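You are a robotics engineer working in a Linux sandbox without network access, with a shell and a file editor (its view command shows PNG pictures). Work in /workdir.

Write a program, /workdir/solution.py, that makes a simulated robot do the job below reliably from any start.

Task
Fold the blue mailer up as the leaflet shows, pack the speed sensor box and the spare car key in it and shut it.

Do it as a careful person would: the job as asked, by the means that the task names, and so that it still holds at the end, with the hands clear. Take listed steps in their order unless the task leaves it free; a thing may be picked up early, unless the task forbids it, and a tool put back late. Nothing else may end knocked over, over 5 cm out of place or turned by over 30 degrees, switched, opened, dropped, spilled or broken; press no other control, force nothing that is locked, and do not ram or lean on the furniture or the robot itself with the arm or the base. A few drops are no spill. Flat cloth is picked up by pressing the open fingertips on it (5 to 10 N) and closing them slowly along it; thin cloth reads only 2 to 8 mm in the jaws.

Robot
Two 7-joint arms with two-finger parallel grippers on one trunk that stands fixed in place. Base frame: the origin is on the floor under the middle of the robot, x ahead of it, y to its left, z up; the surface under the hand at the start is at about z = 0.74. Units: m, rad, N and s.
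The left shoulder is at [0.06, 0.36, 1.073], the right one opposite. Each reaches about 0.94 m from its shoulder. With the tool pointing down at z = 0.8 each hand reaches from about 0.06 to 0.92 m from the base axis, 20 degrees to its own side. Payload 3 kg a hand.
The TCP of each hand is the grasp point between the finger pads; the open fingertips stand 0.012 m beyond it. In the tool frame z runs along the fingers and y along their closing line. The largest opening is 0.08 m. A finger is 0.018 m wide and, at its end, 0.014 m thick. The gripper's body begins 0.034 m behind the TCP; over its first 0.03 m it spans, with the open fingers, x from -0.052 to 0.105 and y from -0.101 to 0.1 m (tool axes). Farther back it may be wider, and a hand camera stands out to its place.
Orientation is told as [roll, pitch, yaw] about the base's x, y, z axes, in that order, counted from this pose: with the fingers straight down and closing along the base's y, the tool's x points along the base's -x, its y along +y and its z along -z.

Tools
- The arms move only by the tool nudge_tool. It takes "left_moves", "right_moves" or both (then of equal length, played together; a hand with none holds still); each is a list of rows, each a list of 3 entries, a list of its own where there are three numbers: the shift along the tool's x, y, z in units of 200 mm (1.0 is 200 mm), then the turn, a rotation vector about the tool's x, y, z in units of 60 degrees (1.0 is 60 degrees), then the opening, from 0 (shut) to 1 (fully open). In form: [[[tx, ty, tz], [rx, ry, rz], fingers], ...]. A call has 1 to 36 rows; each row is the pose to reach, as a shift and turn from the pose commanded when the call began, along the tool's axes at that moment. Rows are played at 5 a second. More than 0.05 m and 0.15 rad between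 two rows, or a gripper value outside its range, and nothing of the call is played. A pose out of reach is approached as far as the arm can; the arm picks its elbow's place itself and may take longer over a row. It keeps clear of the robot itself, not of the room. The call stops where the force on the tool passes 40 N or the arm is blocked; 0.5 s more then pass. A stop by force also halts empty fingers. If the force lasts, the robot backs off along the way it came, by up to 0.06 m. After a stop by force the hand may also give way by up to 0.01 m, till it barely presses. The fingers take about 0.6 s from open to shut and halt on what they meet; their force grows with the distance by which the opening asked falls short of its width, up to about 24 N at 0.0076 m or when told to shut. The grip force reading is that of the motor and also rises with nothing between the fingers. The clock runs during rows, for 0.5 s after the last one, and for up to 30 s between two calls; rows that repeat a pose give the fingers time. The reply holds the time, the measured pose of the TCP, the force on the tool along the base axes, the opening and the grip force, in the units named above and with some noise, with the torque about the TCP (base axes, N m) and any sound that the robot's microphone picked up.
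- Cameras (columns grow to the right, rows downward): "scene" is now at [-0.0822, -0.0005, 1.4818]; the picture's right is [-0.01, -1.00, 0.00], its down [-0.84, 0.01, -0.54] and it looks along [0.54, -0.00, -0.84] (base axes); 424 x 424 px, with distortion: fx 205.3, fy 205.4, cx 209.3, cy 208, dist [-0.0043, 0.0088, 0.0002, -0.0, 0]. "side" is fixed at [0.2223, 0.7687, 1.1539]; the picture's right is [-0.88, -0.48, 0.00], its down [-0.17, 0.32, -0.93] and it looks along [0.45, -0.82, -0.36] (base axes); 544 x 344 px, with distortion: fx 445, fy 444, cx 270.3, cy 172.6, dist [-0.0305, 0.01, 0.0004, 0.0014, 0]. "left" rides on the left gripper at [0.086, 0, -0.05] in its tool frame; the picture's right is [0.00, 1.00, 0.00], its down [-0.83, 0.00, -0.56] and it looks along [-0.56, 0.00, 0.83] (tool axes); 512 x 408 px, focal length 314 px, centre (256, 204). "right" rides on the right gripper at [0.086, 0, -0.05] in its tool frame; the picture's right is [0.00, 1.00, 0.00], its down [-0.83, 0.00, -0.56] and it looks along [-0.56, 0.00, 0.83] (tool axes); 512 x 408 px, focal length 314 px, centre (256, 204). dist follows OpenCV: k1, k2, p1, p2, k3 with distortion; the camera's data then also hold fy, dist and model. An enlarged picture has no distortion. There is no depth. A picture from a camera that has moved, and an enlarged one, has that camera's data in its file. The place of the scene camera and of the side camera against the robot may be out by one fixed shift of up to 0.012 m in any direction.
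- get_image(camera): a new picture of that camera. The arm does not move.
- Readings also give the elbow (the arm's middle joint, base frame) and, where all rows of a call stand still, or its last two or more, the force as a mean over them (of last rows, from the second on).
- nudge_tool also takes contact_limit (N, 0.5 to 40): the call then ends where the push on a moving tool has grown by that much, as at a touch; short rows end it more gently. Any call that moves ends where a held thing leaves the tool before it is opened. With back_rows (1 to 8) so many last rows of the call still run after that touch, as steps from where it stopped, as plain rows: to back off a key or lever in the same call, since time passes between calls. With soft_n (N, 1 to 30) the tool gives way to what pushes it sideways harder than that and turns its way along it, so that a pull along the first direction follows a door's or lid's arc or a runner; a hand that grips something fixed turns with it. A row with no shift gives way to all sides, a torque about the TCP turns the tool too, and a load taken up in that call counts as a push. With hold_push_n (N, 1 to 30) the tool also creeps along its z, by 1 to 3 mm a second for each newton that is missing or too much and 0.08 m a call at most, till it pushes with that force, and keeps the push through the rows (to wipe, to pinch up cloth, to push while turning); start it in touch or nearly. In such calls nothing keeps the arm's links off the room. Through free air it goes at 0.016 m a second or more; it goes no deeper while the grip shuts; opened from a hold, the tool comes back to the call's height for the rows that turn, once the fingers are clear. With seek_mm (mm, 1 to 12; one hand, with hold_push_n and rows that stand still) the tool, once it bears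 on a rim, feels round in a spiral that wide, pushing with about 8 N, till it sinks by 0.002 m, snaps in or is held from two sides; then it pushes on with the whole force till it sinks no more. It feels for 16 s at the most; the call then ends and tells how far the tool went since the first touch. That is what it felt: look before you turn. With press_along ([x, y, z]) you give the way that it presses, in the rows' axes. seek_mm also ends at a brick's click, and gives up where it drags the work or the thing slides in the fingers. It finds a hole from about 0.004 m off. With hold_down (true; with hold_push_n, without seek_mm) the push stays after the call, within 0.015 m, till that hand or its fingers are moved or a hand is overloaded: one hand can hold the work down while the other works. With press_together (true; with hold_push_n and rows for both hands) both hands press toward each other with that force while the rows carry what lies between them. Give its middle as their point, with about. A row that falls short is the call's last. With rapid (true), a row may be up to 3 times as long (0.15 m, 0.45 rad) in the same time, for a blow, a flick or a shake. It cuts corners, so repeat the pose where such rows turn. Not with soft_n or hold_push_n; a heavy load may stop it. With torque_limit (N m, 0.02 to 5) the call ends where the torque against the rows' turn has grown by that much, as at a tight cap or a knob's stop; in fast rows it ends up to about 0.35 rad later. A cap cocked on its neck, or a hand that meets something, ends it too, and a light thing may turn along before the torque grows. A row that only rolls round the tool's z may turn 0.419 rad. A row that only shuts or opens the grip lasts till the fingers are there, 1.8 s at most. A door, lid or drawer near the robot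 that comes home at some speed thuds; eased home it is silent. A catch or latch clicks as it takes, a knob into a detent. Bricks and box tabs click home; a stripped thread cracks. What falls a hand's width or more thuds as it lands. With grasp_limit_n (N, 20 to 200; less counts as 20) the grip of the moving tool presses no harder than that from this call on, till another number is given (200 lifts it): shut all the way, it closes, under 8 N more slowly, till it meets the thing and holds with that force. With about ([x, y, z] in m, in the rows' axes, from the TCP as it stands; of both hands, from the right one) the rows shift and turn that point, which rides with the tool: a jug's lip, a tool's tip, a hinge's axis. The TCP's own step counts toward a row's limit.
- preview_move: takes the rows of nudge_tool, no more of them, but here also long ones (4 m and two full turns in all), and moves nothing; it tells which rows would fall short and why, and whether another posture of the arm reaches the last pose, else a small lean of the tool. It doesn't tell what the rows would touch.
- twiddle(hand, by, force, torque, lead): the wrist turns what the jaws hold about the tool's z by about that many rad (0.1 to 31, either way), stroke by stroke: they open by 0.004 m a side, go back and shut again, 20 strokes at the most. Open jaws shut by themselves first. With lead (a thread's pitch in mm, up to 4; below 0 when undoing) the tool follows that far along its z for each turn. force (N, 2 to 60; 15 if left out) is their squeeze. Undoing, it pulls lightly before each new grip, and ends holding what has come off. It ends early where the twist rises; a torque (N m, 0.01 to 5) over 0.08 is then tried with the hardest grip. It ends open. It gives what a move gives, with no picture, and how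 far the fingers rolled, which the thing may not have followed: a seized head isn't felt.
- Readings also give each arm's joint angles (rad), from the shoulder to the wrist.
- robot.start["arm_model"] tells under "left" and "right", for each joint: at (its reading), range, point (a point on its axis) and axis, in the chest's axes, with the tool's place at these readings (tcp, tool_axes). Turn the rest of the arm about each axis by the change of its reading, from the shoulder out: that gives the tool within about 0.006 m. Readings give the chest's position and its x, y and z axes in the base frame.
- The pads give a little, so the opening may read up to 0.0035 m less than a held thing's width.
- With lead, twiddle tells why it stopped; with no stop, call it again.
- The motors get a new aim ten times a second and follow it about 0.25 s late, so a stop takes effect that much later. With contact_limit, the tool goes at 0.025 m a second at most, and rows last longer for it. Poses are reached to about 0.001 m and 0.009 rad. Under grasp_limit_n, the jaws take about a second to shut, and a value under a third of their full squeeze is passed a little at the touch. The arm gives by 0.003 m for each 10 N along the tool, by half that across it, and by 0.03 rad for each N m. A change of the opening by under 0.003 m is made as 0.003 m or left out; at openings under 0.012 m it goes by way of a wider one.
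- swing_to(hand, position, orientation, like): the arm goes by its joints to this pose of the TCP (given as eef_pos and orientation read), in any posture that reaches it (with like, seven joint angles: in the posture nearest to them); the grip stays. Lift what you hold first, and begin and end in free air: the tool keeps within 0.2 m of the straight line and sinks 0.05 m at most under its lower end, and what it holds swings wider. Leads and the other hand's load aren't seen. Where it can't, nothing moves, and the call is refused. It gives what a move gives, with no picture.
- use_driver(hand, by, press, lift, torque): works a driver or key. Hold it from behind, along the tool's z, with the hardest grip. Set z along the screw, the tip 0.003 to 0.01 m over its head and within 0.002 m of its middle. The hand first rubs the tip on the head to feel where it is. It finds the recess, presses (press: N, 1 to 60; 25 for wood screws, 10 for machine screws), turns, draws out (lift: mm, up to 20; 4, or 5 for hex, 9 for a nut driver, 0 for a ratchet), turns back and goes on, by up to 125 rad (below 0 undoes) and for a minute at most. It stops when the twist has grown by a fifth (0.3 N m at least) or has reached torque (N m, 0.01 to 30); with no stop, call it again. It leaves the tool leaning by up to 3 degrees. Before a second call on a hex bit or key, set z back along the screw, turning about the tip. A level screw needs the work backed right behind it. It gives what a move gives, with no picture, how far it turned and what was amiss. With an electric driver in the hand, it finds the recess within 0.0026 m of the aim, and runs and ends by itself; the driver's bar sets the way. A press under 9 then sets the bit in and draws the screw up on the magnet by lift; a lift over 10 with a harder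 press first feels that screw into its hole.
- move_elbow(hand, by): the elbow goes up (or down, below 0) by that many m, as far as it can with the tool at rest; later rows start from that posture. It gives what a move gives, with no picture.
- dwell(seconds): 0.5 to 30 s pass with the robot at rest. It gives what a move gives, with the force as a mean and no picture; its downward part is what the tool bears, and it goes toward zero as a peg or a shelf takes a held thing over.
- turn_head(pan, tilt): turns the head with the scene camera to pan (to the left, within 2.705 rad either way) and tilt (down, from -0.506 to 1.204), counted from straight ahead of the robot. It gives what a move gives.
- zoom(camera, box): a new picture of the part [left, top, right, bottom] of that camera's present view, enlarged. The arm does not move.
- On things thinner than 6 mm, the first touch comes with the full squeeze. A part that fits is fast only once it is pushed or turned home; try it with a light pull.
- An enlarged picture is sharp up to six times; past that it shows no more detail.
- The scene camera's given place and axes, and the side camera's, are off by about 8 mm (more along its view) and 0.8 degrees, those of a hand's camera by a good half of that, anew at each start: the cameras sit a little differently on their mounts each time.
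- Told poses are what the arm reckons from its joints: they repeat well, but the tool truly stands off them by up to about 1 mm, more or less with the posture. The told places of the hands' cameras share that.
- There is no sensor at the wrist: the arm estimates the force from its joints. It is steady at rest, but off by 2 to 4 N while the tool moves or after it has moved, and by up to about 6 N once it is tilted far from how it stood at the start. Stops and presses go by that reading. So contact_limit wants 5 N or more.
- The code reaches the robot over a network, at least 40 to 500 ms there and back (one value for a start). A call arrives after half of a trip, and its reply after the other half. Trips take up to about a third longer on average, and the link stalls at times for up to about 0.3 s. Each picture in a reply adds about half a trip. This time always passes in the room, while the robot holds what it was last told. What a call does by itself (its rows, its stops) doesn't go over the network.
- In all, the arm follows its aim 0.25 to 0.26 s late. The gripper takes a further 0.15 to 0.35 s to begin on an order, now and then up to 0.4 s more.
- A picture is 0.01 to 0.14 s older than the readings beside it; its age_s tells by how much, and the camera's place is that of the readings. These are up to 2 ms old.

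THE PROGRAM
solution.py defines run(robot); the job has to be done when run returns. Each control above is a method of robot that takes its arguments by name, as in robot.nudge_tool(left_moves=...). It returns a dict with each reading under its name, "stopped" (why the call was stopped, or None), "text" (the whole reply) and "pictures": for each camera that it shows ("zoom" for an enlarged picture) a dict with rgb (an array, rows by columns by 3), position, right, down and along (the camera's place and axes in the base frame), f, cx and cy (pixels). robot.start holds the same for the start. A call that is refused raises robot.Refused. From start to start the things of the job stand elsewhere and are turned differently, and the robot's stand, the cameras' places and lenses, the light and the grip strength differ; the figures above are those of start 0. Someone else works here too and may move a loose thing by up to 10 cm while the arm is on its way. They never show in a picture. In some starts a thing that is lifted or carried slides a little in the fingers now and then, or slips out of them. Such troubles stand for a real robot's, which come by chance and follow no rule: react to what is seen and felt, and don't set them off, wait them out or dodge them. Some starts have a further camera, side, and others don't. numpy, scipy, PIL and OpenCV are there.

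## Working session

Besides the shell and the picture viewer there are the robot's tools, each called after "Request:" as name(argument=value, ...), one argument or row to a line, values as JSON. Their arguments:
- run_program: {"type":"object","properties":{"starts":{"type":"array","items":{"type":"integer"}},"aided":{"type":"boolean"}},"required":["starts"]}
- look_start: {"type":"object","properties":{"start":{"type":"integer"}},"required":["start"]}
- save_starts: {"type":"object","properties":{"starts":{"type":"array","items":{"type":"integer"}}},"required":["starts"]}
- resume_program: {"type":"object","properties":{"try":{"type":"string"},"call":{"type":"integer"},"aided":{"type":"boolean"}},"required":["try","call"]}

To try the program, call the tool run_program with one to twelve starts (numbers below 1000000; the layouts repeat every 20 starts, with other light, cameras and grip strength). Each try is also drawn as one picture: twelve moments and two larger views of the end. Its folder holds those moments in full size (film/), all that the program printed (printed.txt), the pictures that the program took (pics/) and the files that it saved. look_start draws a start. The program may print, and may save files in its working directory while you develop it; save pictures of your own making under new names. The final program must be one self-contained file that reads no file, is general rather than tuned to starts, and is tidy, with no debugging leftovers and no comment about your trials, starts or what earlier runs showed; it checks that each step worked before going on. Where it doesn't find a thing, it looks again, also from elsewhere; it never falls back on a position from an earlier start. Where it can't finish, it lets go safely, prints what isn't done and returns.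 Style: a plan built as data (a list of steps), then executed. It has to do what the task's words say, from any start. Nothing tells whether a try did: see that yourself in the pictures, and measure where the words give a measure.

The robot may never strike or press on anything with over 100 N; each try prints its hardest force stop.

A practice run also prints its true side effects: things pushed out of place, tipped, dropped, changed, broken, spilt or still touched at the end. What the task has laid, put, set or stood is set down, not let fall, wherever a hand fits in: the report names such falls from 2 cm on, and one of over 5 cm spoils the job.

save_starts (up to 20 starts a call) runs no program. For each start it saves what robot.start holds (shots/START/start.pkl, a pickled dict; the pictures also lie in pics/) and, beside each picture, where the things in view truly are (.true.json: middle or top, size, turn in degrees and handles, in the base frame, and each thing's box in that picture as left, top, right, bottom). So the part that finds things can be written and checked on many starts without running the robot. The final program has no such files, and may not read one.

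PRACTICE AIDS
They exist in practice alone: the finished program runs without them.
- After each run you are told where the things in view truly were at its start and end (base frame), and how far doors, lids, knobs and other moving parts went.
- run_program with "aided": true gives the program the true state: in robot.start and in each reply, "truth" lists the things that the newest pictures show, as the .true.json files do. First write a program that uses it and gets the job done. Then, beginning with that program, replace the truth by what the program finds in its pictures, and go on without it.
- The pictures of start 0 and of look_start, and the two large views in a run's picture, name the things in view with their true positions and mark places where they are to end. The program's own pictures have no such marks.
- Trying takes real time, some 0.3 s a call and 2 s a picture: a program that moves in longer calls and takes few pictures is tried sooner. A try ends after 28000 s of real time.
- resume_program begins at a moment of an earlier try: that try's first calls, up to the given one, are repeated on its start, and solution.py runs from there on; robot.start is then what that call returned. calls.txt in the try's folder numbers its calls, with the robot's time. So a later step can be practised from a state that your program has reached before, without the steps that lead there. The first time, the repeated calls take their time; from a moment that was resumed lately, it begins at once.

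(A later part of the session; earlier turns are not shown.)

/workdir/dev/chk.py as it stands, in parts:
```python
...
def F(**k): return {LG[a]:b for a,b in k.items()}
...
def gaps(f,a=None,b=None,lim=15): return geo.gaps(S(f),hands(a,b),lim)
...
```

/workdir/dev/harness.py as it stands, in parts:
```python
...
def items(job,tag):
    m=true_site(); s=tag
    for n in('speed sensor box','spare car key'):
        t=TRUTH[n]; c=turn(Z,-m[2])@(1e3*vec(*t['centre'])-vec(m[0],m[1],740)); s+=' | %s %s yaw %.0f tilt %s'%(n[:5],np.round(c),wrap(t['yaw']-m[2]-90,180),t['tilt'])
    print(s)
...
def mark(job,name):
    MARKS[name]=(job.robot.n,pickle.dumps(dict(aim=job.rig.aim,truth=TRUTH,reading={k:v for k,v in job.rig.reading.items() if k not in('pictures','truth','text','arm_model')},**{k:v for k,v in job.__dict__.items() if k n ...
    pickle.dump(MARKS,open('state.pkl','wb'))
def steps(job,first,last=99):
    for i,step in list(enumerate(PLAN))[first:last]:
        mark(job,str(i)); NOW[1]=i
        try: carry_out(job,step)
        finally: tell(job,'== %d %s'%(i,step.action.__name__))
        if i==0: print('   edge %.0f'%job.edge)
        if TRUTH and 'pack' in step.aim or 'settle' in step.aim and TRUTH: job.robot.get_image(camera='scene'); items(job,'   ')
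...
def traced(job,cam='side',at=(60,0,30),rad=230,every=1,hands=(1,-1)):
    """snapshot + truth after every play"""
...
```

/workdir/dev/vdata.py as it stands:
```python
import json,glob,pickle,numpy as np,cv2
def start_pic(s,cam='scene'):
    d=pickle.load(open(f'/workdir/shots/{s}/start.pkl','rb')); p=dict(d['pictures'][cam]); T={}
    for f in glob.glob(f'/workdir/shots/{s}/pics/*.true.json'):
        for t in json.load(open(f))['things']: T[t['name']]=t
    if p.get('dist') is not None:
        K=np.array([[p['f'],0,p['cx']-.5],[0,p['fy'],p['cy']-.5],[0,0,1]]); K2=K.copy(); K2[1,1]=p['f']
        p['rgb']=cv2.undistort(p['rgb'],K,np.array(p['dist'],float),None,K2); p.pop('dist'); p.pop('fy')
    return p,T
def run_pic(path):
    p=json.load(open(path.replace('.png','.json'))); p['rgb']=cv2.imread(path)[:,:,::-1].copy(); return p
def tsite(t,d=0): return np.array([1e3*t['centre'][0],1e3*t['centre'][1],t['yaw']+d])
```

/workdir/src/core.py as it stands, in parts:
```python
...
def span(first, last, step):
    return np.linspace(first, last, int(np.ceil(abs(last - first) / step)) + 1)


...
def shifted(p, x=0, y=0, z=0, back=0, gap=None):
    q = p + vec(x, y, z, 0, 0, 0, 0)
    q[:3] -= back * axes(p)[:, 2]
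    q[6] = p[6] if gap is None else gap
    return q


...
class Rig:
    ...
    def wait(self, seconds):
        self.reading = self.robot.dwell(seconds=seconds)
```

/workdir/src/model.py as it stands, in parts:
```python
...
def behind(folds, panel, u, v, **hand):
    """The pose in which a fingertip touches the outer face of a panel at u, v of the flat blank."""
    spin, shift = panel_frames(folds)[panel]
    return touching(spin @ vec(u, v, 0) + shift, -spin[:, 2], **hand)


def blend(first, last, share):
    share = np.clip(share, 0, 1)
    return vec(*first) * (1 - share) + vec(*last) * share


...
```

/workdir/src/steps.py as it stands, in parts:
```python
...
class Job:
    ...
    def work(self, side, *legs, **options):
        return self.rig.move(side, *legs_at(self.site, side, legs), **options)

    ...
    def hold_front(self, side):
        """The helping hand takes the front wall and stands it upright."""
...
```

```bash
cd /workdir && cat src/vision.py
```

```text
# ---------------------------------------------------------------- seeing
# Things are measured by drawing them as a camera would see them and
# adjusting the drawing till it covers the right colours in the picture.
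WOOD = vec(125, 100, 73)                  # the table top under white light
MAP_CORNER, MAP_SIZE = vec(250, -560), vec(760, 1120)
FINE = 2                                  # drawings have this many pixels to one of the picture


class View:
    """A picture, sorted by colour, with its camera and the part of it that the arms leave free."""

    def __init__(self, picture, error=np.zeros(6), limbs=(), rows=None):
        rgb = cv2.GaussianBlur(picture["rgb"][:rows].astype(np.float32), (0, 0), 0.6)
        warm = rgb[..., 0] > 1.3 * rgb[..., 2] + 4
        if warm.mean() < 0.02:
            raise Trouble("the table is not in view")
        red, green, blue = cv2.split((rgb * WOOD / np.median(rgb[warm], 0)).astype(np.float32))
        cool = (blue - red) / (blue + red + 12)
        self.blue = np.clip((cool - 0.09) / 0.16, 0, 1) * (blue > green)
        self.wood = np.clip((-cool - 0.05) / 0.12, 0, 1)
        self.green = (green > 1.25 * red + 4) & (green > blue)
        self.light = green
        self.picture = picture
        self.correct(error)
        hidden = self.canvas()
        for *ends, radius in limbs:
            beads = np.linspace(*ends, 12)
            for centre, depth in zip(self.project(beads), (beads - self.eye) @ self.frame[2]):
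                if depth > radius:
                    cv2.circle(hidden, tuple(map(int, FINE * centre)), int(FINE * radius * picture["f"] / depth), 255, -1)
        self.free = 1 - self.shrunk(hidden)

    def correct(self, error):
        """Puts the camera off its told place by error: a shift and a turn in its own axes."""
        told = np.array([self.picture[key] for key in ("right", "down", "along")])
        self.eye = 1000 * vec(*self.picture["position"]) - TABLE + error[:3] @ told
        self.frame = turn(error[3:], 1) @ told

    def project(self, points):
        local = (points - self.eye) @ self.frame.T
        return local[..., :2] / np.maximum(local[..., 2:], 1) * self.picture["f"] + (self.picture["cx"], self.picture["cy"])

    def canvas(self):
        return np.zeros(FINE * np.array(self.blue.shape), np.uint8)

    def shrunk(self, canvas):
        return cv2.resize(canvas, self.blue.shape[::-1], interpolation=cv2.INTER_AREA).astype(np.float32) / 255

    def paint(self, canvas, points, value):
        """Fills the outline of a convex body."""
        corners = np.round(16 * (FINE * self.project(points) - 0.5)).astype(np.int32)
        cv2.fillConvexPoly(canvas, cv2.convexHull(corners), value, shift=4)

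    def from_above(self, layer, step, height=0):
        """A layer of the picture as a map of the table, with x down its rows and y along them."""
        x, y = np.meshgrid(*[np.arange(0, size, step) for size in MAP_SIZE], indexing="ij")
        pixels = self.project(np.dstack([x + MAP_CORNER[0], y + MAP_CORNER[1], np.full(x.shape, height)])) - 0.5
        return cv2.remap(layer.astype(np.float32), pixels.astype(np.float32), None, cv2.INTER_LINEAR)


def cut_edges():
    """For each panel, short pieces of its rim that are no creases: their ends and outward normals."""
    outlines = {name: np.array(panel[3], np.float32) for name, panel in PANELS.items()}
    edges = {}
    for name, outline in outlines.items():
        pieces = []
        for first, last in zip(outline, np.roll(outline, -1, 0)):
            length = np.linalg.norm(last - first)
            normal = vec(last[1] - first[1], first[0] - last[0]) / length
            normal *= np.sign(normal @ (first - outline.mean(0)))
            ends = np.linspace(first, last, int(length / 8) + 2)
            for a, b in zip(ends, ends[1:]):
                beyond = tuple(map(float, (a + b) / 2 + 0.5 * normal))
                if all(cv2.pointPolygonTest(other, beyond, False) < 0 for other in outlines.values()):
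                    pieces.append([(*a, 0), (*b, 0), (*b, CARD), (*a, CARD), (*normal, 0)])
        edges[name] = np.array(pieces).reshape(-1, 5, 3)
    return edges


CUT_EDGES = cut_edges()


def draw_mailer(view, site, folds):
    """Where the view shows blue card: on the panels, but not on their cut edges."""
    canvas, heading = view.canvas(), turn(Z, site[2])
    frames = {name: (heading @ spin, heading @ shift + (site[0], site[1], 0))
              for name, (spin, shift) in panel_frames(folds).items()}
    pieces = []
    for name, (spin, shift) in frames.items():
        view.paint(canvas, np.array([(u, v, w) for u, v in PANELS[name][3] for w in (0, CARD)]) @ spin.T + shift, 255)
        own = CUT_EDGES[name] @ spin.T
        own[:, :4] += shift
        pieces.append(own[np.einsum("ij,ij->i", own[:, 4], view.eye - own[:, 0]) > 0])
    pieces = np.concatenate(pieces)
    middles = pieces[:, :4].mean(1) + 0.5 * pieces[:, 4]
    shown = np.ones(len(pieces), bool)
    for name, (spin, shift) in frames.items():
        near, far = (middles - shift) @ spin - CARD / 2 * Z, (view.eye - shift) @ spin - CARD / 2 * Z
        crossing = near[:, :2] + (far - near)[:, :2] * near[:, 2:] / (near[:, 2:] - far[2])
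        outline = np.array(PANELS[name][3])
        along, out = np.roll(outline, -1, 0) - outline, crossing[:, None] - outline
        hand = along[:, 0] * out[..., 1] - along[:, 1] * out[..., 0]
        shown &= ~((near[:, 2] * far[2] < 0) & ((hand > 0).all(1) | (hand < 0).all(1)))
    for piece in pieces[shown]:
        view.paint(canvas, piece[:4], 0)
    return view.shrunk(canvas)


def draw_block(view, site, size):
    canvas = view.canvas()
    corners = np.array([(x, y, z) for x in (-0.5, 0.5) for y in (-0.5, 0.5) for z in (0, 1)]) * size
    view.paint(canvas, corners @ turn(Z, site[2]).T + (site[0], site[1], 0), 255)
    return view.shrunk(canvas)


def align(differences, guess, spread, nudge, scales=(8, 4, 2, 1)):
    """The values near guess (within about spread) that make the difference pictures smallest.

    A change of a value by its nudge moves the drawing by about a pixel."""
    def misfit(values, scale):
        small = [cv2.resize(image, None, fx=1 / scale, fy=1 / scale, interpolation=cv2.INTER_AREA)
                 for image in differences(values)]
        return np.concatenate([scale * cv2.GaussianBlur(image, (0, 0), 1).ravel() for image in small]
                              + [2 * (values - guess) / spread])

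    values = guess.copy()
    for scale in scales:
        for _ in range(4):
            steps = np.diag(nudge * scale / 2)
            slopes = np.array([(misfit(values + step, scale) - misfit(values - step, scale)) / 2 for step in steps])
            change = -np.linalg.solve(slopes @ slopes.T, slopes @ misfit(values, scale))
            values = values + np.clip(change, -4, 4) @ steps
            if abs(change).max() < 0.5:
                break
    return values


def search_mailer(view, folds, headings):
    """The rough site of the mailer anywhere on the table."""
    step, reach, middle = 4, 70, vec(590, 0)
    row, column = ((middle - MAP_CORNER) / step).astype(int)
    table = np.pad(view.from_above((2 * view.blue - 1) * view.free, step), reach)
    found = []
    for heading in headings:
        drawing = view.from_above(draw_mailer(view, (*middle, heading), folds), step)
        pattern = drawing[row - reach:row + reach + 1, column - reach:column + reach + 1]
        _, score, _, place = cv2.minMaxLoc(cv2.matchTemplate(table, pattern, cv2.TM_CCORR))
        found.append((score, *(MAP_CORNER + step * vec(*place[::-1])), heading))
    return vec(*max(found)[1:])


def mismatch(view, drawing):
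    """The share of a drawing of the mailer that lies on bare wood."""
    return (drawing * view.wood * view.free).sum() / max((drawing * view.free).sum(), 1)


def fit_mailer(view, site, folds, loose):
    """The site and the folds that fit the view; loose maps each fold in doubt to the angles that it may have."""
    names = list(loose)

    def differences(values):
        drawing = draw_mailer(view, values[:3], {**folds, **dict(zip(names, values[3:]))})
        return [(drawing - view.blue) * view.free]

    values = vec(*site, *[folds.get(name, 0) for name in names])
    spread, nudge = vec(30, 30, 10, *[10] * len(names)), vec(1, 1, 0.4, *[1] * len(names))
    for scales in ((8, 4), (2, 1)):
        for index, name in enumerate(names, 3):
            trials = [np.where(np.arange(len(values)) == index, angle, values) for angle in (values[index], *loose[name])]
            values = min(trials, key=lambda trial: (cv2.GaussianBlur(differences(trial)[0], (0, 0), 2) ** 2).sum())
        values = align(differences, values, spread, nudge, scales)
    return values[:3], {**folds, **dict(zip(names, values[3:]))}


def find_edge(view):
    """The x of the table's front edge: where its dark face ends and its top begins."""
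    wood, light = view.from_above(view.wood, 1), view.from_above(view.light, 1)
    blue = view.from_above(view.blue, 1)
    edges = []
    for y in range(-360, 360, 40):
        strip = np.s_[:, int(y - MAP_CORNER[1]):int(y - MAP_CORNER[1]) + 40]
        start = np.argmax(np.convolve(wood[strip].mean(1) > 0.6, np.ones(40), "valid") > 39)
        if start and blue[strip][start - 10:start + 50].max() < 0.5:
            rise = np.gradient(np.median(light[strip], 1))[start + 6:start + 40]
            edges.append((y + 20, MAP_CORNER[0] + start + 6 + np.argmax(rise)))
    if len(edges) < 5:
        raise Trouble("the table's edge is not in view")
    return theilslopes(*np.array(edges).T[::-1], method="joint").intercept


def find_item(view, item, edge):
    """The site of an item that the view shows on the table or in the mailer, else None."""
    step, height = 2, item.size[2] / 2
    foreign = (1 - view.wood) * (1 - view.blue)
    spots = view.from_above(foreign * view.free, step, height) > 0.5
    spots[:int((edge + 10 - MAP_CORNER[0]) / step)] = False
    spots = cv2.morphologyEx(spots.astype(np.uint8), cv2.MORPH_OPEN, np.ones((7, 7), np.uint8))
    green, dark = view.from_above(view.green, step, height), view.from_above(view.light < 70, step, height)
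    count, labels = cv2.connectedComponents(spots)
    found = []
    for label in range(1, count):
        patch = labels == label
        (x, y), sides, angle = cv2.minAreaRect((np.argwhere(patch) * step + MAP_CORNER).astype(np.float32))
        doubt = abs(max(sides) - item.size[0] - 3) + abs(min(sides) - item.size[1] - 5)
        colour = "green" if green[patch].mean() > 0.12 else "black" if dark[patch].mean() > 0.4 else None
        if doubt < 28 and colour == item.colour:
            found.append((doubt, x, y, angle + 90 * (sides[1] > sides[0])))
    if not found:
        return None
    return align(lambda site: [(draw_block(view, site, item.size) - foreign) * view.free],
                 vec(*min(found)[1:]), vec(20, 20, 20), vec(1, 1, 1.5), (4, 2, 1))


def calibrate(views, sites):
    """How each camera sits off its told place, from its views of the flat blank and the sites seen in them."""
    cameras, site = list(views), sites["left"]
    guess = [site] + [vec(*views[name][0].frame @ (*(site - sites[name])[:2], 0), 0, 0, 0) for name in cameras]
    spread = [vec(20, 20, 5)] + [vec(6, 6, 8, 0.6, 0.6, 0.6) * (2 if name == "scene" else 1) for name in cameras]
    nudge = [vec(1, 1, 0.4)] + [vec(1, 1, 3, 0.1, 0.1, 0.4) for name in cameras]
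    drawings = {}

    def differences(values):
        for name, error in zip(cameras, values[3:].reshape(-1, 6)):
            key = (name, *values[:3], *error)
            for view in views[name]:
                view.correct(error)
            if key not in drawings:
                drawings[key] = [(draw_mailer(view, values[:3], {}) - view.blue) * view.free for view in views[name]]
            yield from drawings[key]

    values = align(differences, *map(np.concatenate, (guess, spread, nudge)))
    site, errors = values[:3], dict(zip(cameras, values[3:].reshape(-1, 6)))
    for name, error in errors.items():
        for view in views[name]:
            view.correct(error)
            if mismatch(view, draw_mailer(view, site, {})) > 0.008:
                raise Trouble("the cameras disagree on where the blank lies")
    return site, errors
```

```bash
cd /workdir && cat dev/harness.py dev/mk.py dev/v.py dev/chk.py dev/mont.py; cat runs/058_start2/printed.txt | head -80
```

```text
# ---------------- dev harness
import pickle,time,traceback
np.set_printoptions(precision=1,suppress=True,linewidth=200)
RESUME=None
NCALL=0
TRUTH={}; LOG=[]; MARKS={}
class Spy:
    def __init__(s,r): s.r=r; s.Refused=r.Refused; s.start=r.start; s.clock=r.start.get('clock',0); s.n=NCALL; s.note(r.start)
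    def note(s,r):
        s.clock=r.get('clock',s.clock); t=r.get('truth')
        if t:
            for x in (t['things'] if isinstance(t,dict) else t): TRUTH[x['name'].replace('blue mailer ','')]=x
    def __getattr__(s,n):
        def f(**k):
            r=getattr(s.r,n)(**k); s.n+=1; s.note(r)
            for l in (r.get('text') or '').splitlines():
                if 'heard' in l or 'out of reach' in l: print('   [%d] %s'%(s.n,l.strip()[:150]))
            if r.get('stopped'): print('   [%d] stopped: %s'%(s.n,r['stopped'][:150]))
            return r
        return f
NAMES={'front':'front wall','back':'back wall','lid':'lid','flap':'tuck flap'}; SHORT={k:k for k in NAMES}
for _s,_n in(('L','left'),('R','right')):
    for _k,_p,_v in(('fear','front ear','front ear'),('bear','back ear','back ear'),('wing','wing','lid wing'),('outer','outer','outer wall'),('top','top','wall top'),('inner','inner','inner wall')): NAMES[_n+' '+_p]=_n+' '+_v; SHORT[_n+' '+_p]=_k+_s
def true_angles(): return {k:TRUTH[v]['now'] for k,v in NAMES.items() if v in TRUTH}
def true_site():
    m=TRUTH['blue mailer']; return vec(1e3*m['centre'][0],1e3*m['centre'][1],wrap(m['yaw']+90))
def dsite(a,b,per=360): return np.r_[a[:2]-b[:2],wrap(a[2]-b[2],per)]
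def tell(job,tag,side=None):
    r=job.rig; s='%s t%.0f n%d '%(tag,job.robot.clock,job.robot.n)
    if TRUTH:
        m=TRUTH['blue mailer']; s+=' '.join('%s %.0f'%(SHORT[k],v) for k,v in true_angles().items() if abs(v)>=2 and k not in job.locked)+' | %.0f %.0f %.0f'%tuple(true_site())+(' tilt%s'%m['tilt'] if m['tilt'] else '')
    else: s+=' '.join('%s %.0f'%(SHORT[k],v) for k,v in job.folds.items() if k not in job.locked)+' | %s'%job.site
    s+=' | j1 %.1f %.1f'%tuple(r.reading[n+'_joint angles'][0] for n in HAND.values())
    for h in ([side] if side else []): s+=' | lag %s F %s gap %.1f'%(r.lag(h),np.round(r.force(h)),r.gap(h))
    print(s)
def items(job,tag):
    m=true_site(); s=tag
    for n in('speed sensor box','spare car key'):
        t=TRUTH[n]; c=turn(Z,-m[2])@(1e3*vec(*t['centre'])-vec(m[0],m[1],740)); s+=' | %s %s yaw %.0f tilt %s'%(n[:5],np.round(c),wrap(t['yaw']-m[2]-90,180),t['tilt'])
    print(s)
def snap(job,name,cam='side',at=(0,0,50),rad=170):
    c=job.robot.get_image(camera=cam)['pictures'][cam]
    P=(placed(job.site,pose(*at))[:3]+TABLE)/1e3; d=P-c['position']; z=d@c['along']; u=vec(c['cx']+c['f']*(d@c['right'])/z,c['cy']+c['f']*(d@c['down'])/z)
    H,W=c['rgb'].shape[:2]; r=min(rad/1e3*c['f']/z,H/2); rx=r*W/H; x0=np.clip(u[0]-rx,0,W-2*rx); y0=np.clip(u[1]-r,0,H-2*r)
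    p=job.robot.zoom(camera=cam,box=[int(b) for b in(x0,y0,x0+2*rx,y0+2*r)])['pictures']['zoom']
    cv2.imwrite(name+'.png',p['rgb'][:,:,::-1])
NOW=[None,'']
_init=View.__init__
def _vinit(s,picture,error=np.zeros(6),limbs=(),rows=None):
    limbs=list(limbs); s.args=dict(picture={k:v for k,v in picture.items() if k!='rgb'},png=cv2.imencode('.png',picture['rgb'])[1],error=error,limbs=limbs,rows=rows,truth=dict(TRUTH),step=NOW[1],n=NOW[0].robot.n); _init(s,picture,error,limbs,rows)
View.__init__=_vinit
_fit=fit_mailer
def fit_mailer(view,site,folds,loose):
    out=_fit(view,site,folds,loose); LOG.append(('fit',view.args,site.copy(),dict(folds),loose,out))
    s='   fit mis %.3f'%mismatch(view,draw_mailer(view,*out))
    if TRUTH: a=true_angles(); s+=' err %s '%dsite(out[0],true_site())+' '.join('%s %.0f'%(SHORT[k],out[1][k]-a[k]) for k in loose if k in a)
    print(s); return out
_find=find_item
def find_item(view,item,edge):
    out=_find(view,item,edge); LOG.append(('item',view.args,tuple(item),edge,out)); t=TRUTH.get(item.name)
    print('   item',item.name[:5],out if out is None or not t else 'err %s'%dsite(out,vec(1e3*t['centre'][0],1e3*t['centre'][1],t['yaw']),180)); return out
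_cal=calibrate
def calibrate(views,sites):
    LOG.append(('cal',{k:[v.args for v in w] for k,w in views.items()},sites)); t=time.process_time(); out=_cal(views,sites)
    print('   cal %.1fs'%(time.process_time()-t),dsite(out[0],true_site()) if TRUTH else out[0],*out[1].values()); return out
def mark(job,name):
    MARKS[name]=(job.robot.n,pickle.dumps(dict(aim=job.rig.aim,truth=TRUTH,reading={k:v for k,v in job.rig.reading.items() if k not in('pictures','truth','text','arm_model')},**{k:v for k,v in job.__dict__.items() if k not in('rig','robot','scene')})))
    pickle.dump(MARKS,open('state.pkl','wb'))
def steps(job,first,last=99):
    for i,step in list(enumerate(PLAN))[first:last]:
        mark(job,str(i)); NOW[1]=i
        try: carry_out(job,step)
        finally: tell(job,'== %d %s'%(i,step.action.__name__))
        if i==0: print('   edge %.0f'%job.edge)
        if TRUTH and 'pack' in step.aim or 'settle' in step.aim and TRUTH: job.robot.get_image(camera='scene'); items(job,'   ')
def run(robot):
    robot=Spy(robot); job=Job(robot); NOW[0]=job
    if RESUME:
        st=pickle.loads(RESUME); job.rig.aim=st.pop('aim'); t=st.pop('truth'); TRUTH.update({**t,**TRUTH}); job.rig.reading={**st.pop('reading'),**{k:v for k,v in robot.start.items() if k!='pictures'}}; job.__dict__.update(st)
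        job.scene=View(robot.get_image(camera='scene')['pictures']['scene'],job.errors['scene'])
    try: test(job)
    except Exception as e:
        print('HALT',repr(e)[:200])
        if not isinstance(e,(Trouble,robot.Refused)): traceback.print_exc()
        else: print('   at',[(f.name,f.lineno) for f in traceback.extract_tb(e.__traceback__)][-4:])
        robot.get_image(camera='scene')
        for h in HAND: tell(job,'halt',h)
        if job.site is not None:
            snap(job,'halt_scene','scene',rad=230)
            try: snap(job,'halt_side',rad=230)
            except robot.Refused: pass
    mark(job,'end'); pickle.dump(LOG,open('log.pkl','wb')); print('marks',' '.join('%s:%d'%(k,v[0]) for k,v in MARKS.items()))
def traced(job,cam='side',at=(60,0,30),rad=230,every=1,hands=(1,-1)):
    """snapshot + truth after every play"""
    play=job.rig.play; k=[0]
    def p(paths,**o):
        r=play(paths,**o); k[0]+=1
        if k[0]%every==0: snap(job,'t%02d'%k[0],cam,at,rad)
        else: job.robot.get_image(camera='scene')
        tell(job,'  t%02d'%k[0],list(paths)[0]); return r
    job.rig.play=p
"""mk.py 'python body of test(job)' | file.py  [run mark]: builds solution.py = src parts + harness + experiment"""
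import sys,pickle,glob,os
s=''.join(open('/workdir/src/%s.py'%n).read() for n in('core','model','vision','steps'))+open('/workdir/dev/harness.py').read()
if len(sys.argv)>2:
    d=glob.glob('/workdir/runs/%s'%(sys.argv[2] if '_' in sys.argv[2] else '%03d_*'%int(sys.argv[2])))[0]
    n,blob=pickle.load(open(d+'/state.pkl','rb'))[sys.argv[3]]; print('resume',os.path.basename(d),'call',n)
    s=s.replace('RESUME=None','RESUME=%r'%blob).replace('NCALL=0','NCALL=%d'%n)
s+=open(sys.argv[1]).read() if os.path.exists(sys.argv[1]) else 'def test(job):\n    '+sys.argv[1]+'\n'
compile(s,'solution.py','exec'); open('/workdir/solution.py','w').write(s)
import sys,time; sys.path[:0]=['/workdir/dev']
from vdata import *
exec(''.join(open('/workdir/src/%s.py'%n).read() for n in('core','model','vision')))
np.set_printoptions(precision=1,suppress=True,linewidth=200)
def overlay(view,drawing):
    im=np.ascontiguousarray(view.picture['rgb'][:len(drawing),:,::-1]).astype(np.float32); im=np.clip(im*1.3,0,255)*(0.5+0.5*view.free[...,None])
    d=(drawing-view.blue)*view.free
    im=im*(1-abs(d)[...,None])+np.maximum(d,0)[...,None]*(0,0,255)+np.maximum(-d,0)[...,None]*(0,255,0)
    return im.astype(np.uint8)
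def tile(ims,cols,path='/workdir/pics/m.png',k=1):
    H=max(i.shape[0] for i in ims); W=max(i.shape[1] for i in ims); M=np.zeros(((len(ims)+cols-1)//cols*H,cols*W,3),np.uint8)
    for n,i in enumerate(ims): M[n//cols*H:n//cols*H+i.shape[0],n%cols*W:n%cols*W+i.shape[1]]=i
    cv2.imwrite(path,cv2.resize(M,None,fx=k,fy=k,interpolation=cv2.INTER_AREA) if k!=1 else M)
def mkview(a,error=None):
    p=dict(a['picture']); p['rgb']=cv2.imdecode(a['png'],1); return View(p,a['error'] if error is None else error,a['limbs'],a['rows'])
def load(run): return pickle.load(open(glob.glob('/workdir/runs/%s/log.pkl'%(run if '_' in str(run) else '%03d_*'%int(run)))[0],'rb'))
def dsite(a,b,per=360): return np.r_[a[:2]-b[:2],wrap(a[2]-b[2],per)]
import sys; sys.path[:0]=['/workdir/dev']
import geo, numpy as np
from geo import sheet
exec(open('/workdir/src/core.py').read()+open('/workdir/src/model.py').read())
SH={'front':'front','back':'back','lid':'lid','flap':'flap'}
for _s,_n in(('L','left'),('R','right')):
    for _k,_v in dict(fear='front ear',bear='back ear',wing='wing',outer='outer',top='top',inner='inner').items(): SH[_n+' '+_v]=_k+_s
LG={v:k for k,v in SH.items()}
def F(**k): return {LG[a]:b for a,b in k.items()}
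def S(f): return {SH[k]:v for k,v in f.items()}
def G(p): return (shifted(p,back=12.5)[:3],axes(p),p[6])
def hands(a=None,b=None): return {k:G(p) for k,p in(('a',a),('b',b)) if p is not None}
def sweep(seq,lim=15,tag=''): geo.sweep([(l,S(f),hands(*h)) for l,f,*h in seq],lim,tag)
def draw(f,a=None,b=None,**k): return geo.draw(S(f),hands(a,b),**k)
def gaps(f,a=None,b=None,lim=15): return geo.gaps(S(f),hands(a,b),lim)
BOX=dict(front=90,back=90,fearL=90,fearR=90,bearL=90,bearR=90,outerL=90,outerR=90,topL=90,topR=90,innerL=90,innerR=90)
def worst(seq,skip=lambda a,b:False,lim=25):
    w=(lim,None)
    for l,f,*h in seq:
        for (a,b),d in gaps(f,*h,lim=lim).items():
            if not skip(a,b) and d<w[0]: w=(round(d,1),a,b,l)
    return w
import sys,cv2,numpy as np
# usage: mont.py cols height files...
cols=int(sys.argv[1]);H=int(sys.argv[2]);ims=[]
import os
for f in sys.argv[3:]:
    im=cv2.imread(f)
    if im is None: print('missing',f); continue
    im=cv2.resize(im,(int(im.shape[1]*H/im.shape[0]),H),interpolation=cv2.INTER_AREA if H<im.shape[0] else cv2.INTER_CUBIC)
    cv2.putText(im,os.path.basename(f)[:-4],(4,14),0,0.5,(0,255,255),1); ims.append(im)
W=max(i.shape[1] for i in ims); rows=(len(ims)+cols-1)//cols
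M=np.zeros((rows*H,cols*W,3),np.uint8)
for k,im in enumerate(ims): M[k//cols*H:k//cols*H+H,k%cols*W:k%cols*W+im.shape[1]]=im
cv2.imwrite('/workdir/pics/m.png',M)
   fit mis 0.000 err [ 1.1 -0.5  0.4] 
   fit mis 0.001 err [ 0.5 -0.4 -0.1] back 1
== 4 raise_back t261 n133 back 40 | 459 -10 0 | j1 -0.0 0.1
   fit mis 0.001 err [ 1.3  0.2 -0.1] back 0 front -1
== 5 fold_front t297 n143 front 76 back 39 | 462 -10 -1 | j1 0.0 0.0
   fit mis 0.001 err [ 1.  -0.   0.1] back 1 front -1 bearL -3 bearR -3
== 6 fold_back t336 n154 front 76 back 87 bearL -13 bearR -13 | 462 -10 -1 | j1 0.1 0.0
   fit mis 0.001 err [ 1.5 -0.1 -0.3] back 1 front -1 bearL -4 bearR -3
== 7 move_in t349 n160 front 88 back 84 bearL -13 bearR -13 | 580 0 0 | j1 0.1 0.6
   fit mis 0.001 err [ 2.2 -0.9  0. ] back -0 front -1 bearL 0 bearR -4 fearL -1
== 8 fold_ears t388 n169 front 88 back 71 fearL 91 bearL 88 bearR -13 | 580 0 0 | j1 -0.0 0.6
   fit mis 0.000 err [ 1.7 -0.9 -0. ] back -1 front -1 bearL -1 bearR -3 fearL -1
   fit mis 0.000 err [ 1.9 -0.4 -0.6] back -1 front -1 bearL -1 bearR 0 fearL -1 fearR -2
== 9 fold_ears t443 n184 front 88 back 86 fearL 91 bearL 88 fearR 93 bearR 57 | 582 0 0 | j1 0.1 -0.0
HALT Trouble('the right back ear stands at 57 degrees')
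   at [('run', 1151), ('test', 1173), ('steps', 1142), ('carry_out', 1068)]
halt t443 n185 front 88 back 86 fearL 91 bearL 88 fearR 93 bearR 57 | 582 0 0 | j1 0.1 -0.0 | lag [-0.2 -0.   1.7] F [-1.  2.  4.] gap 2.9
halt t443 n185 front 88 back 86 fearL 91 bearL 88 fearR 93 bearR 57 | 582 0 0 | j1 0.1 -0.0 | lag [ 0.3  0.1 -0.3] F [ 2. -0.  1.] gap 39.9
marks 4:122 5:133 6:143 7:154 8:160 9:169 end:189
```

```bash
cd /workdir && cat > dev/x30.py <<'EOF'
def test(job):
    self=job; side=-1
    def front(angle):
        lean, yaw, u, v = blend((20, 0, 75.5, 118.7), (35, -20, 85.5, 114.7), (angle - 60) / 60)
        return behind({"front": 88, "left front ear": angle}, "left front ear", -u, v, lean=(0, lean), yaw=yaw)
    def back(angle):
        *lean, yaw, u = blend((15, 39, 65, 87.5), (18, 75, 104, 89.5), (angle - 20) / 90)
        wall = self.folds["back"] - np.interp(angle, (0, 60), (0, 9))
        return behind({"back": wall, "left back ear": angle}, "left back ear", u,
                      np.interp(angle, (90, 140), (118.7, 106.7)), lean=lean, yaw=yaw, gap=80, finger=-1)
    self.hold_front(side)
    self.work(side, shifted(front(-20), y=40, z=70), shifted(front(-20), z=45), front(-20), 60, *map(front, span(-20, 160, 10)))
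    self.rig.wait(5)
    self.work(side, 100, *map(front, span(160, 60, 15)), 220, shifted(front(60), y=40, z=40))
    mark(job,'bear'); print(self.folds)
    traced(job,'scene',(40,-60,40),130)
    self.work(side, shifted(back(-35), y=50, z=20), 120, back(-35))
    for a in (0,30,60,90,110,130,145,160):
        self.work(side,60,back(a-15),back(a))
    self.rig.wait(5)
    self.work(side, 100, *map(back, span(160, 60, 15)), 220, shifted(back(60), y=60, z=40))
EOF
python3 dev/mk.py dev/x30.py 058 9 2>&1 || python3 dev/mk.py dev/x30.py 058_start2 9
```

```text
resume 058_start2 call 169
```

Request:
resume_program(
  try="058_start2",
  call=169,
  aided=true,
)

```text
start 2: the program ran to its end; ended at 447 s after 41 calls; force stops 0; side effects: pp mailer front is still touched; picture: runs/059_start2/film.png
truly, at the start (base frame, m): blue mailer middle [0.603, -0.074, 0.741], turned 109.0 degrees; speed sensor box middle [0.507, 0.34, 0.75], turned 98.0 degrees; blue mailer inside top [0.599, -0.075, 0.743], turned 109.0 degrees; spare car key middle [0.63, -0.375, 0.748], turned -103.0 degrees; blue mailer left back ear middle [0.562, -0.201, 0.741], turned to 0.0 degrees (shut 90.0, open 0.0); blue mailer left inner wall middle [0.663, -0.25, 0.741], turned to -0.0 degrees (shut 90.0, open 0.0); blue mailer left wall top middle [0.652, -0.219, 0.741], turned to -0.0 degrees (shut 90.0, open 0.0); blue mailer left lid wing middle [0.481, -0.22, 0.741], turned to 0.0 degrees (shut 90.0, open 0.0); blue mailer right inner wall middle [0.543, 0.102, 0.741], turned to -0.0 degrees (shut 90.0, open 0.0); blue mailer left outer wall middle [0.641, -0.186, 0.741], turned to -0.0 degrees (shut 90.0, open 0.0); blue mailer right wall top middle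 [0.554, 0.071, 0.741], turned to -0.0 degrees (shut 90.0, open 0.0); blue mailer right outer wall middle [0.565, 0.039, 0.741], turned to -0.0 degrees (shut 90.0, open 0.0); blue mailer right back ear middle [0.492, 0.002, 0.741], turned to 0.0 degrees (shut 90.0, open 0.0); blue mailer back wall middle [0.525, -0.1, 0.741], turned to -0.0 degrees (shut 90.0, open 0.0); blue mailer lid middle [0.449, -0.126, 0.741], turned to -0.0 degrees (shut 90.0, open 0.0); blue mailer left front ear middle [0.714, -0.15, 0.741], turned to -0.0 degrees (shut 90.0, open 0.0)
truly, at the end (base frame, m): blue mailer middle [0.582, 0.0, 0.742], turned -90.0 degrees; speed sensor box middle [0.625, 0.44, 0.75], turned -180.0 degrees; blue mailer inside top [0.586, 0.0, 0.743], turned -90.0 degrees; spare car key middle [0.505, -0.441, 0.748], turned -90.0 degrees; blue mailer left front ear middle [0.552, 0.084, 0.771], turned to 91.3 degrees (shut 90.0, open 0.0); blue mailer front wall middle [0.529, 0.0, 0.772], turned to 87.8 degrees (shut 90.0, open 0.0); blue mailer left back ear middle [0.613, 0.085, 0.772], turned to 87.5 degrees (shut 90.0, open 0.0); blue mailer right inner wall middle [0.581, -0.186, 0.742], turned to 0.2 degrees (shut 90.0, open 0.0); blue mailer left outer wall middle [0.582, 0.119, 0.742], turned to 0.4 degrees (shut 90.0, open 0.0); blue mailer right wall top middle [0.581, -0.153, 0.742], turned to -0.3 degrees (shut 90.0, open 0.0); blue mailer right lid wing middle [0.641, -0.1, 0.852], turned to -1.2 degrees (shut 90.0, open 0.0); blue mailer right back ear middle [0.615, -0.096, 0.772], turned to 60.7 degrees (shut 90.0, open 0.0); blue mailer right outer wall middle [0.581, -0.119, 0.742], turned to 0.2 degrees (shut 90.0, open 0.0); blue mailer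 back wall middle [0.635, -0.001, 0.772], turned to 86.1 degrees (shut 90.0, open 0.0); blue mailer left wall top middle [0.582, 0.152, 0.742], turned to 0.1 degrees (shut 90.0, open 0.0); blue mailer right front ear middle [0.551, -0.084, 0.771], turned to 93.4 degrees (shut 90.0, open 0.0)
truly, parts that move: blue mailer left back ear turns from 90 (shut) to 0 (open) degrees: 0 at the start, -30.5 to 150.5 on the way, 87.5 at the end; blue mailer left inner wall turns from 90 (shut) to 0 (open) degrees: -0 at the start, -0 to -0 on the way, 0 at the end; blue mailer left wall top turns from 90 (shut) to 0 (open) degrees: -0 at the start, -0 to 0.1 on the way, 0.1 at the end; blue mailer left lid wing turns from 90 (shut) to 0 (open) degrees: 0 at the start, -1.2 to 0.1 on the way, -1.2 at the end; blue mailer right inner wall turns from 90 (shut) to 0 (open) degrees: -0 at the start, -0 to 0.3 on the way, 0.2 at the end; blue mailer left outer wall turns from 90 (shut) to 0 (open) degrees: -0 at the start, -0 to 0.5 on the way, 0.4 at the end; blue mailer right wall top turns from 90 (shut) to 0 (open) degrees: -0 at the start, -0.3 to -0 on the way, -0.3 at the end; blue mailer right outer wall turns from 90 (shut) to 0 (open) degrees: -0 at the start, -0 to 0.3 on the way, 0.2 at the end
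   fit mis 0.000 err [ 1.8 -1.  -0. ] back -1 front -1 bearL -1 bearR -3 fearL -1
{'back': np.float64(69.87578082918581), 'front': 88, 'left back ear': np.float64(86.94918180879117), 'right back ear': np.float64(-16.07224799078092), 'left front ear': np.float64(90.57003124840058)}
  t01 t424 n182 front 88 back 68 fearL 91 bearL 88 fearR 93 bearR -13 | 582 -1 0 | j1 0.1 0.1 | lag [-0.2  1.  -0.4] F [ 2. -2. -0.] gap 80.0
  t02 t425 n185 front 88 back 76 fearL 91 bearL 88 fearR 93 bearR -7 | 582 -1 0 | j1 0.1 0.1 | lag [0.2 0.1 0.1] F [ 3. -1. -1.] gap 80.0
  t03 t427 n188 front 88 back 92 fearL 91 bearL 88 fearR 93 | 582 -1 0 | j1 0.1 0.1 | lag [0.6 0.6 0.6] F [ 4. -1. -1.] gap 80.0
  t04 t429 n191 front 88 back 93 fearL 91 bearL 88 fearR 93 bearR 23 | 582 -1 0 | j1 0.1 0.0 | lag [0.7 0.  0.3] F [ 5. -5. -0.] gap 80.0
  t05 t431 n194 front 88 back 93 fearL 91 bearL 88 fearR 93 bearR 74 | 583 0 1 | j1 0.1 -0.1 | lag [ 0.4 -0.6  0.5] F [ 4. -6. -0.] gap 80.0
  t06 t433 n197 front 88 back 90 fearL 91 bearL 88 fearR 93 bearR 90 | 584 3 2 | j1 0.0 -0.1 | lag [ 1.7 -3.1  1.2] F [ 3. -9.  4.] gap 79.8
  t07 t434 n200 front 88 back 88 fearL 91 bearL 88 fearR 93 bearR 96 | 585 5 3 | j1 0.0 -0.1 | lag [ 2.3 -4.1  2.5] F [  4. -12.   8.] gap 79.4
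  t08 t436 n203 front 88 back 85 fearL 91 bearL 88 fearR 93 bearR 100 | 586 6 4 | j1 0.0 -0.1 | lag [ 2.6 -5.1  3.3] F [  2. -13.  10.] gap 79.2
  t09 t437 n206 front 89 back 80 fearL 91 bearL 88 fearR 93 bearR 104 | 586 8 5 | j1 0.0 -0.1 | lag [ 4.4 -6.7  3.9] F [  4. -15.  11.] gap 79.4
  t10 t447 n210 front 88 back 86 fearL 91 bearL 88 fearR 93 bearR 61 | 582 0 0 | j1 0.0 -0.1 | lag [-0.5  0.2  0.5] F [ 3. -2.  0.] gap 80.0
marks bear:179 end:210
```

```bash
cd /workdir && python3 dev/mont.py 4 330 runs/059_start2/t0[1-8].png
```

```text
(no output)
```

View /workdir/pics/m.png

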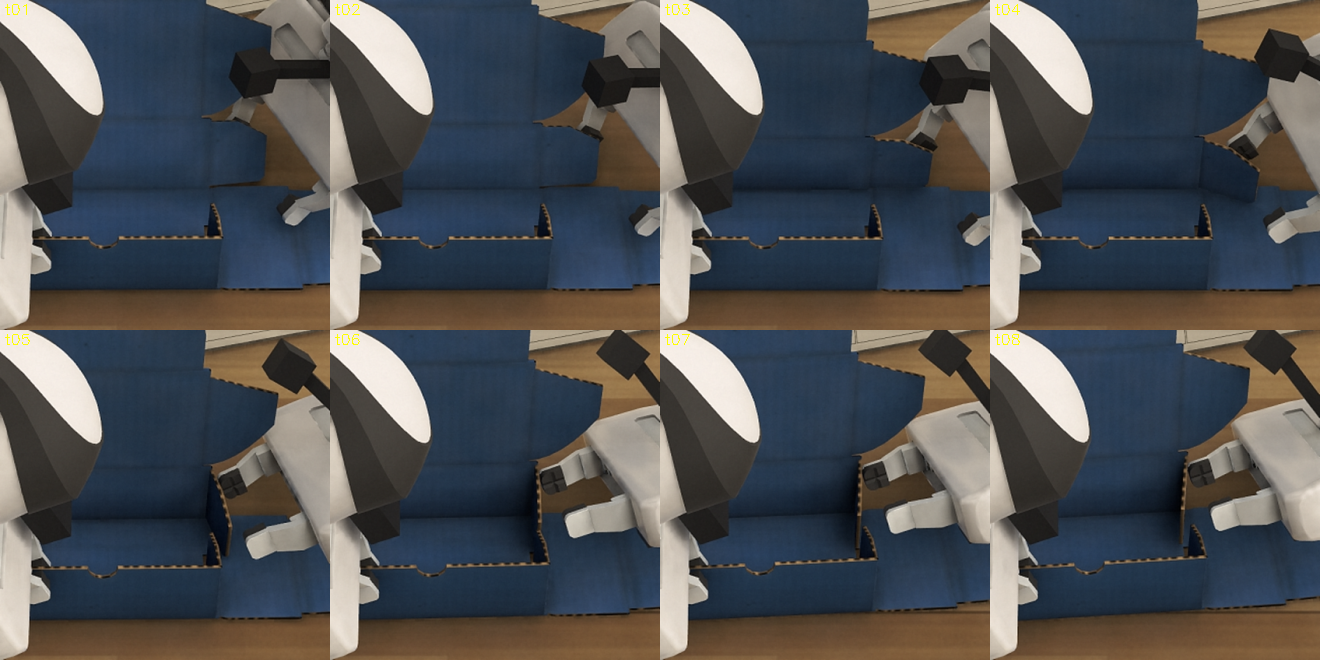

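```bash
cd /workdir && cat > /tmp/c.py <<'EOF'
exec(open('/workdir/dev/chk.py').read())
def back(angle,act):
    *lean, yaw, u = blend((15, 39, 65, 87.5), (18, 75, 104, 89.5), (angle - 20) / 90)
    wall=np.interp(angle,(-35,-5,90,150),(act,91,88,75))
    return wall,behind({"back": wall, "left back ear": angle}, "left back ear", u,
                  np.interp(angle, (90, 140), (118.7, 106.7)), lean=lean, yaw=yaw, gap=80, finger=-1)
for act in (60,85):
  for a in (-35,-20,-5,20,40,60,90,110,130,150,160):
    w,p=back(a,act)
    for ww in (w,max(w,90) if a>-10 else w):
        print(act,a,round(ww),{k:round(v,1) for k,v in gaps(F(front=88,back=ww,fearL=91,bearL=max(a,-13)),p,lim=8).items()})
EOF
python3 /tmp/c.py
```

```text
60 -35 60 {('a:tip+', 'outerL'): np.float64(2.6), ('a:tip+', 'topL'): np.float64(2.8), ('a:tip+', 'innerL'): np.float64(6.0), ('a:tip+', 'table'): np.float64(5.6), ('a:palm', 'wingL'): np.float64(7.8)}
60 -35 60 {('a:tip+', 'outerL'): np.float64(2.6), ('a:tip+', 'topL'): np.float64(2.8), ('a:tip+', 'innerL'): np.float64(6.0), ('a:tip+', 'table'): np.float64(5.6), ('a:palm', 'wingL'): np.float64(7.8)}
60 -20 76 {('a:tip-', 'bearL'): np.float64(4.1)}
60 -20 76 {('a:tip-', 'bearL'): np.float64(4.1)}
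60 -5 91 {('a:tip-', 'bearL'): np.float64(0.2)}
60 -5 91 {('a:tip-', 'bearL'): np.float64(0.2)}
60 20 90 {('a:tip-', 'bearL'): np.float64(0.5)}
60 20 90 {('a:tip-', 'bearL'): np.float64(0.5)}
60 40 90 {('a:tip-', 'bearL'): np.float64(0.6)}
60 40 90 {('a:tip-', 'bearL'): np.float64(0.8)}
60 60 89 {('a:tip-', 'bearL'): np.float64(0.4)}
60 60 90 {('a:tip-', 'bearL'): np.float64(0.8)}
60 90 88 {('a:tip-', 'bearL'): np.float64(0.3)}
60 90 90 {('a:tip-', 'bearL'): np.float64(0.3)}
60 110 84 {('a:tip-', 'bearL'): np.float64(0.3)}
60 110 90 {('a:tip-', 'bearL'): np.float64(-1.3), ('a:cam', 'wingL'): np.float64(6.9)}
60 130 79 {('a:tip-', 'bearL'): np.float64(0.3)}
60 130 90 {('a:tip-', 'back'): np.float64(4.1), ('a:tip-', 'bearL'): np.float64(-4.7), ('a:fin-', 'back'): np.float64(4.2), ('a:fin-', 'bearL'): np.float64(3.6), ('a:cam', 'wingL'): np.float64(-0.6)}
60 150 75 {('a:tip-', 'bearL'): np.float64(0.3), ('a:fin-', 'back'): np.float64(3.4), ('a:fin-', 'bearL'): np.float64(3.0)}
60 150 90 {('a:tip-', 'back'): np.float64(-4.8), ('a:tip-', 'bearL'): np.float64(-10.0), ('a:fin-', 'back'): np.float64(-3.1), ('a:fin-', 'bearL'): np.float64(-3.5), ('a:palm', 'wingL'): np.float64(7.4), ('a:cam', 'wingL'): np.float64(-6.3), ('a:stalk', 'wingL'): np.float64(1.7)}
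60 160 75 {('a:tip-', 'back'): np.float64(5.4), ('a:tip-', 'bearL'): np.float64(0.2), ('a:fin-', 'back'): np.float64(-1.1), ('a:fin-', 'bearL'): np.float64(-1.3)}
60 160 90 {('a:tip-', 'back'): np.float64(-7.5), ('a:tip-', 'lid'): np.float64(7.1), ('a:tip-', 'bearL'): np.float64(-11.1), ('a:fin-', 'back'): np.float64(-6.1), ('a:fin-', 'bearL'): np.float64(-5.8), ('a:palm', 'wingL'): np.float64(5.1), ('a:cam', 'wingL'): np.float64(-6.7), ('a:stalk', 'wingL'): np.float64(-1.7)}
85 -35 85 {}
85 -35 85 {}
85 -20 88 {('a:tip-', 'bearL'): np.float64(3.5)}
85 -20 88 {('a:tip-', 'bearL'): np.float64(3.5)}
85 -5 91 {('a:tip-', 'bearL'): np.float64(0.2)}
85 -5 91 {('a:tip-', 'bearL'): np.float64(0.2)}
85 20 90 {('a:tip-', 'bearL'): np.float64(0.5)}
85 20 90 {('a:tip-', 'bearL'): np.float64(0.5)}
85 40 90 {('a:tip-', 'bearL'): np.float64(0.6)}
85 40 90 {('a:tip-', 'bearL'): np.float64(0.8)}
85 60 89 {('a:tip-', 'bearL'): np.float64(0.4)}
85 60 90 {('a:tip-', 'bearL'): np.float64(0.8)}
85 90 88 {('a:tip-', 'bearL'): np.float64(0.3)}
85 90 90 {('a:tip-', 'bearL'): np.float64(0.3)}
85 110 84 {('a:tip-', 'bearL'): np.float64(0.3)}
85 110 90 {('a:tip-', 'bearL'): np.float64(-1.3), ('a:cam', 'wingL'): np.float64(6.9)}
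85 130 79 {('a:tip-', 'bearL'): np.float64(0.3)}
85 130 90 {('a:tip-', 'back'): np.float64(4.1), ('a:tip-', 'bearL'): np.float64(-4.7), ('a:fin-', 'back'): np.float64(4.2), ('a:fin-', 'bearL'): np.float64(3.6), ('a:cam', 'wingL'): np.float64(-0.6)}
85 150 75 {('a:tip-', 'bearL'): np.float64(0.3), ('a:fin-', 'back'): np.float64(3.4), ('a:fin-', 'bearL'): np.float64(3.0)}
85 150 90 {('a:tip-', 'back'): np.float64(-4.8), ('a:tip-', 'bearL'): np.float64(-10.0), ('a:fin-', 'back'): np.float64(-3.1), ('a:fin-', 'bearL'): np.float64(-3.5), ('a:palm', 'wingL'): np.float64(7.4), ('a:cam', 'wingL'): np.float64(-6.3), ('a:stalk', 'wingL'): np.float64(1.7)}
85 160 75 {('a:tip-', 'back'): np.float64(5.4), ('a:tip-', 'bearL'): np.float64(0.2), ('a:fin-', 'back'): np.float64(-1.1), ('a:fin-', 'bearL'): np.float64(-1.3)}
85 160 90 {('a:tip-', 'back'): np.float64(-7.5), ('a:tip-', 'lid'): np.float64(7.1), ('a:tip-', 'bearL'): np.float64(-11.1), ('a:fin-', 'back'): np.float64(-6.1), ('a:fin-', 'bearL'): np.float64(-5.8), ('a:palm', 'wingL'): np.float64(5.1), ('a:cam', 'wingL'): np.float64(-6.7), ('a:stalk', 'wingL'): np.float64(-1.7)}
```

```bash
cd /workdir && python3 - <<'EOF'
s=open('src/steps.py').read()
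s=s.replace('''            wall = self.folds["back"] - np.interp(angle, (0, 60), (0, 9))
''','''            wall = np.interp(angle, (-35, -5, 90, 150), (max(self.folds["back"], 66), 91, 88, 75))
''')
open('src/steps.py','w').write(s)
EOF
python3 dev/mk.py 'steps(job,9,20)' 058_start2 9
```

```text
resume 058_start2 call 169
```

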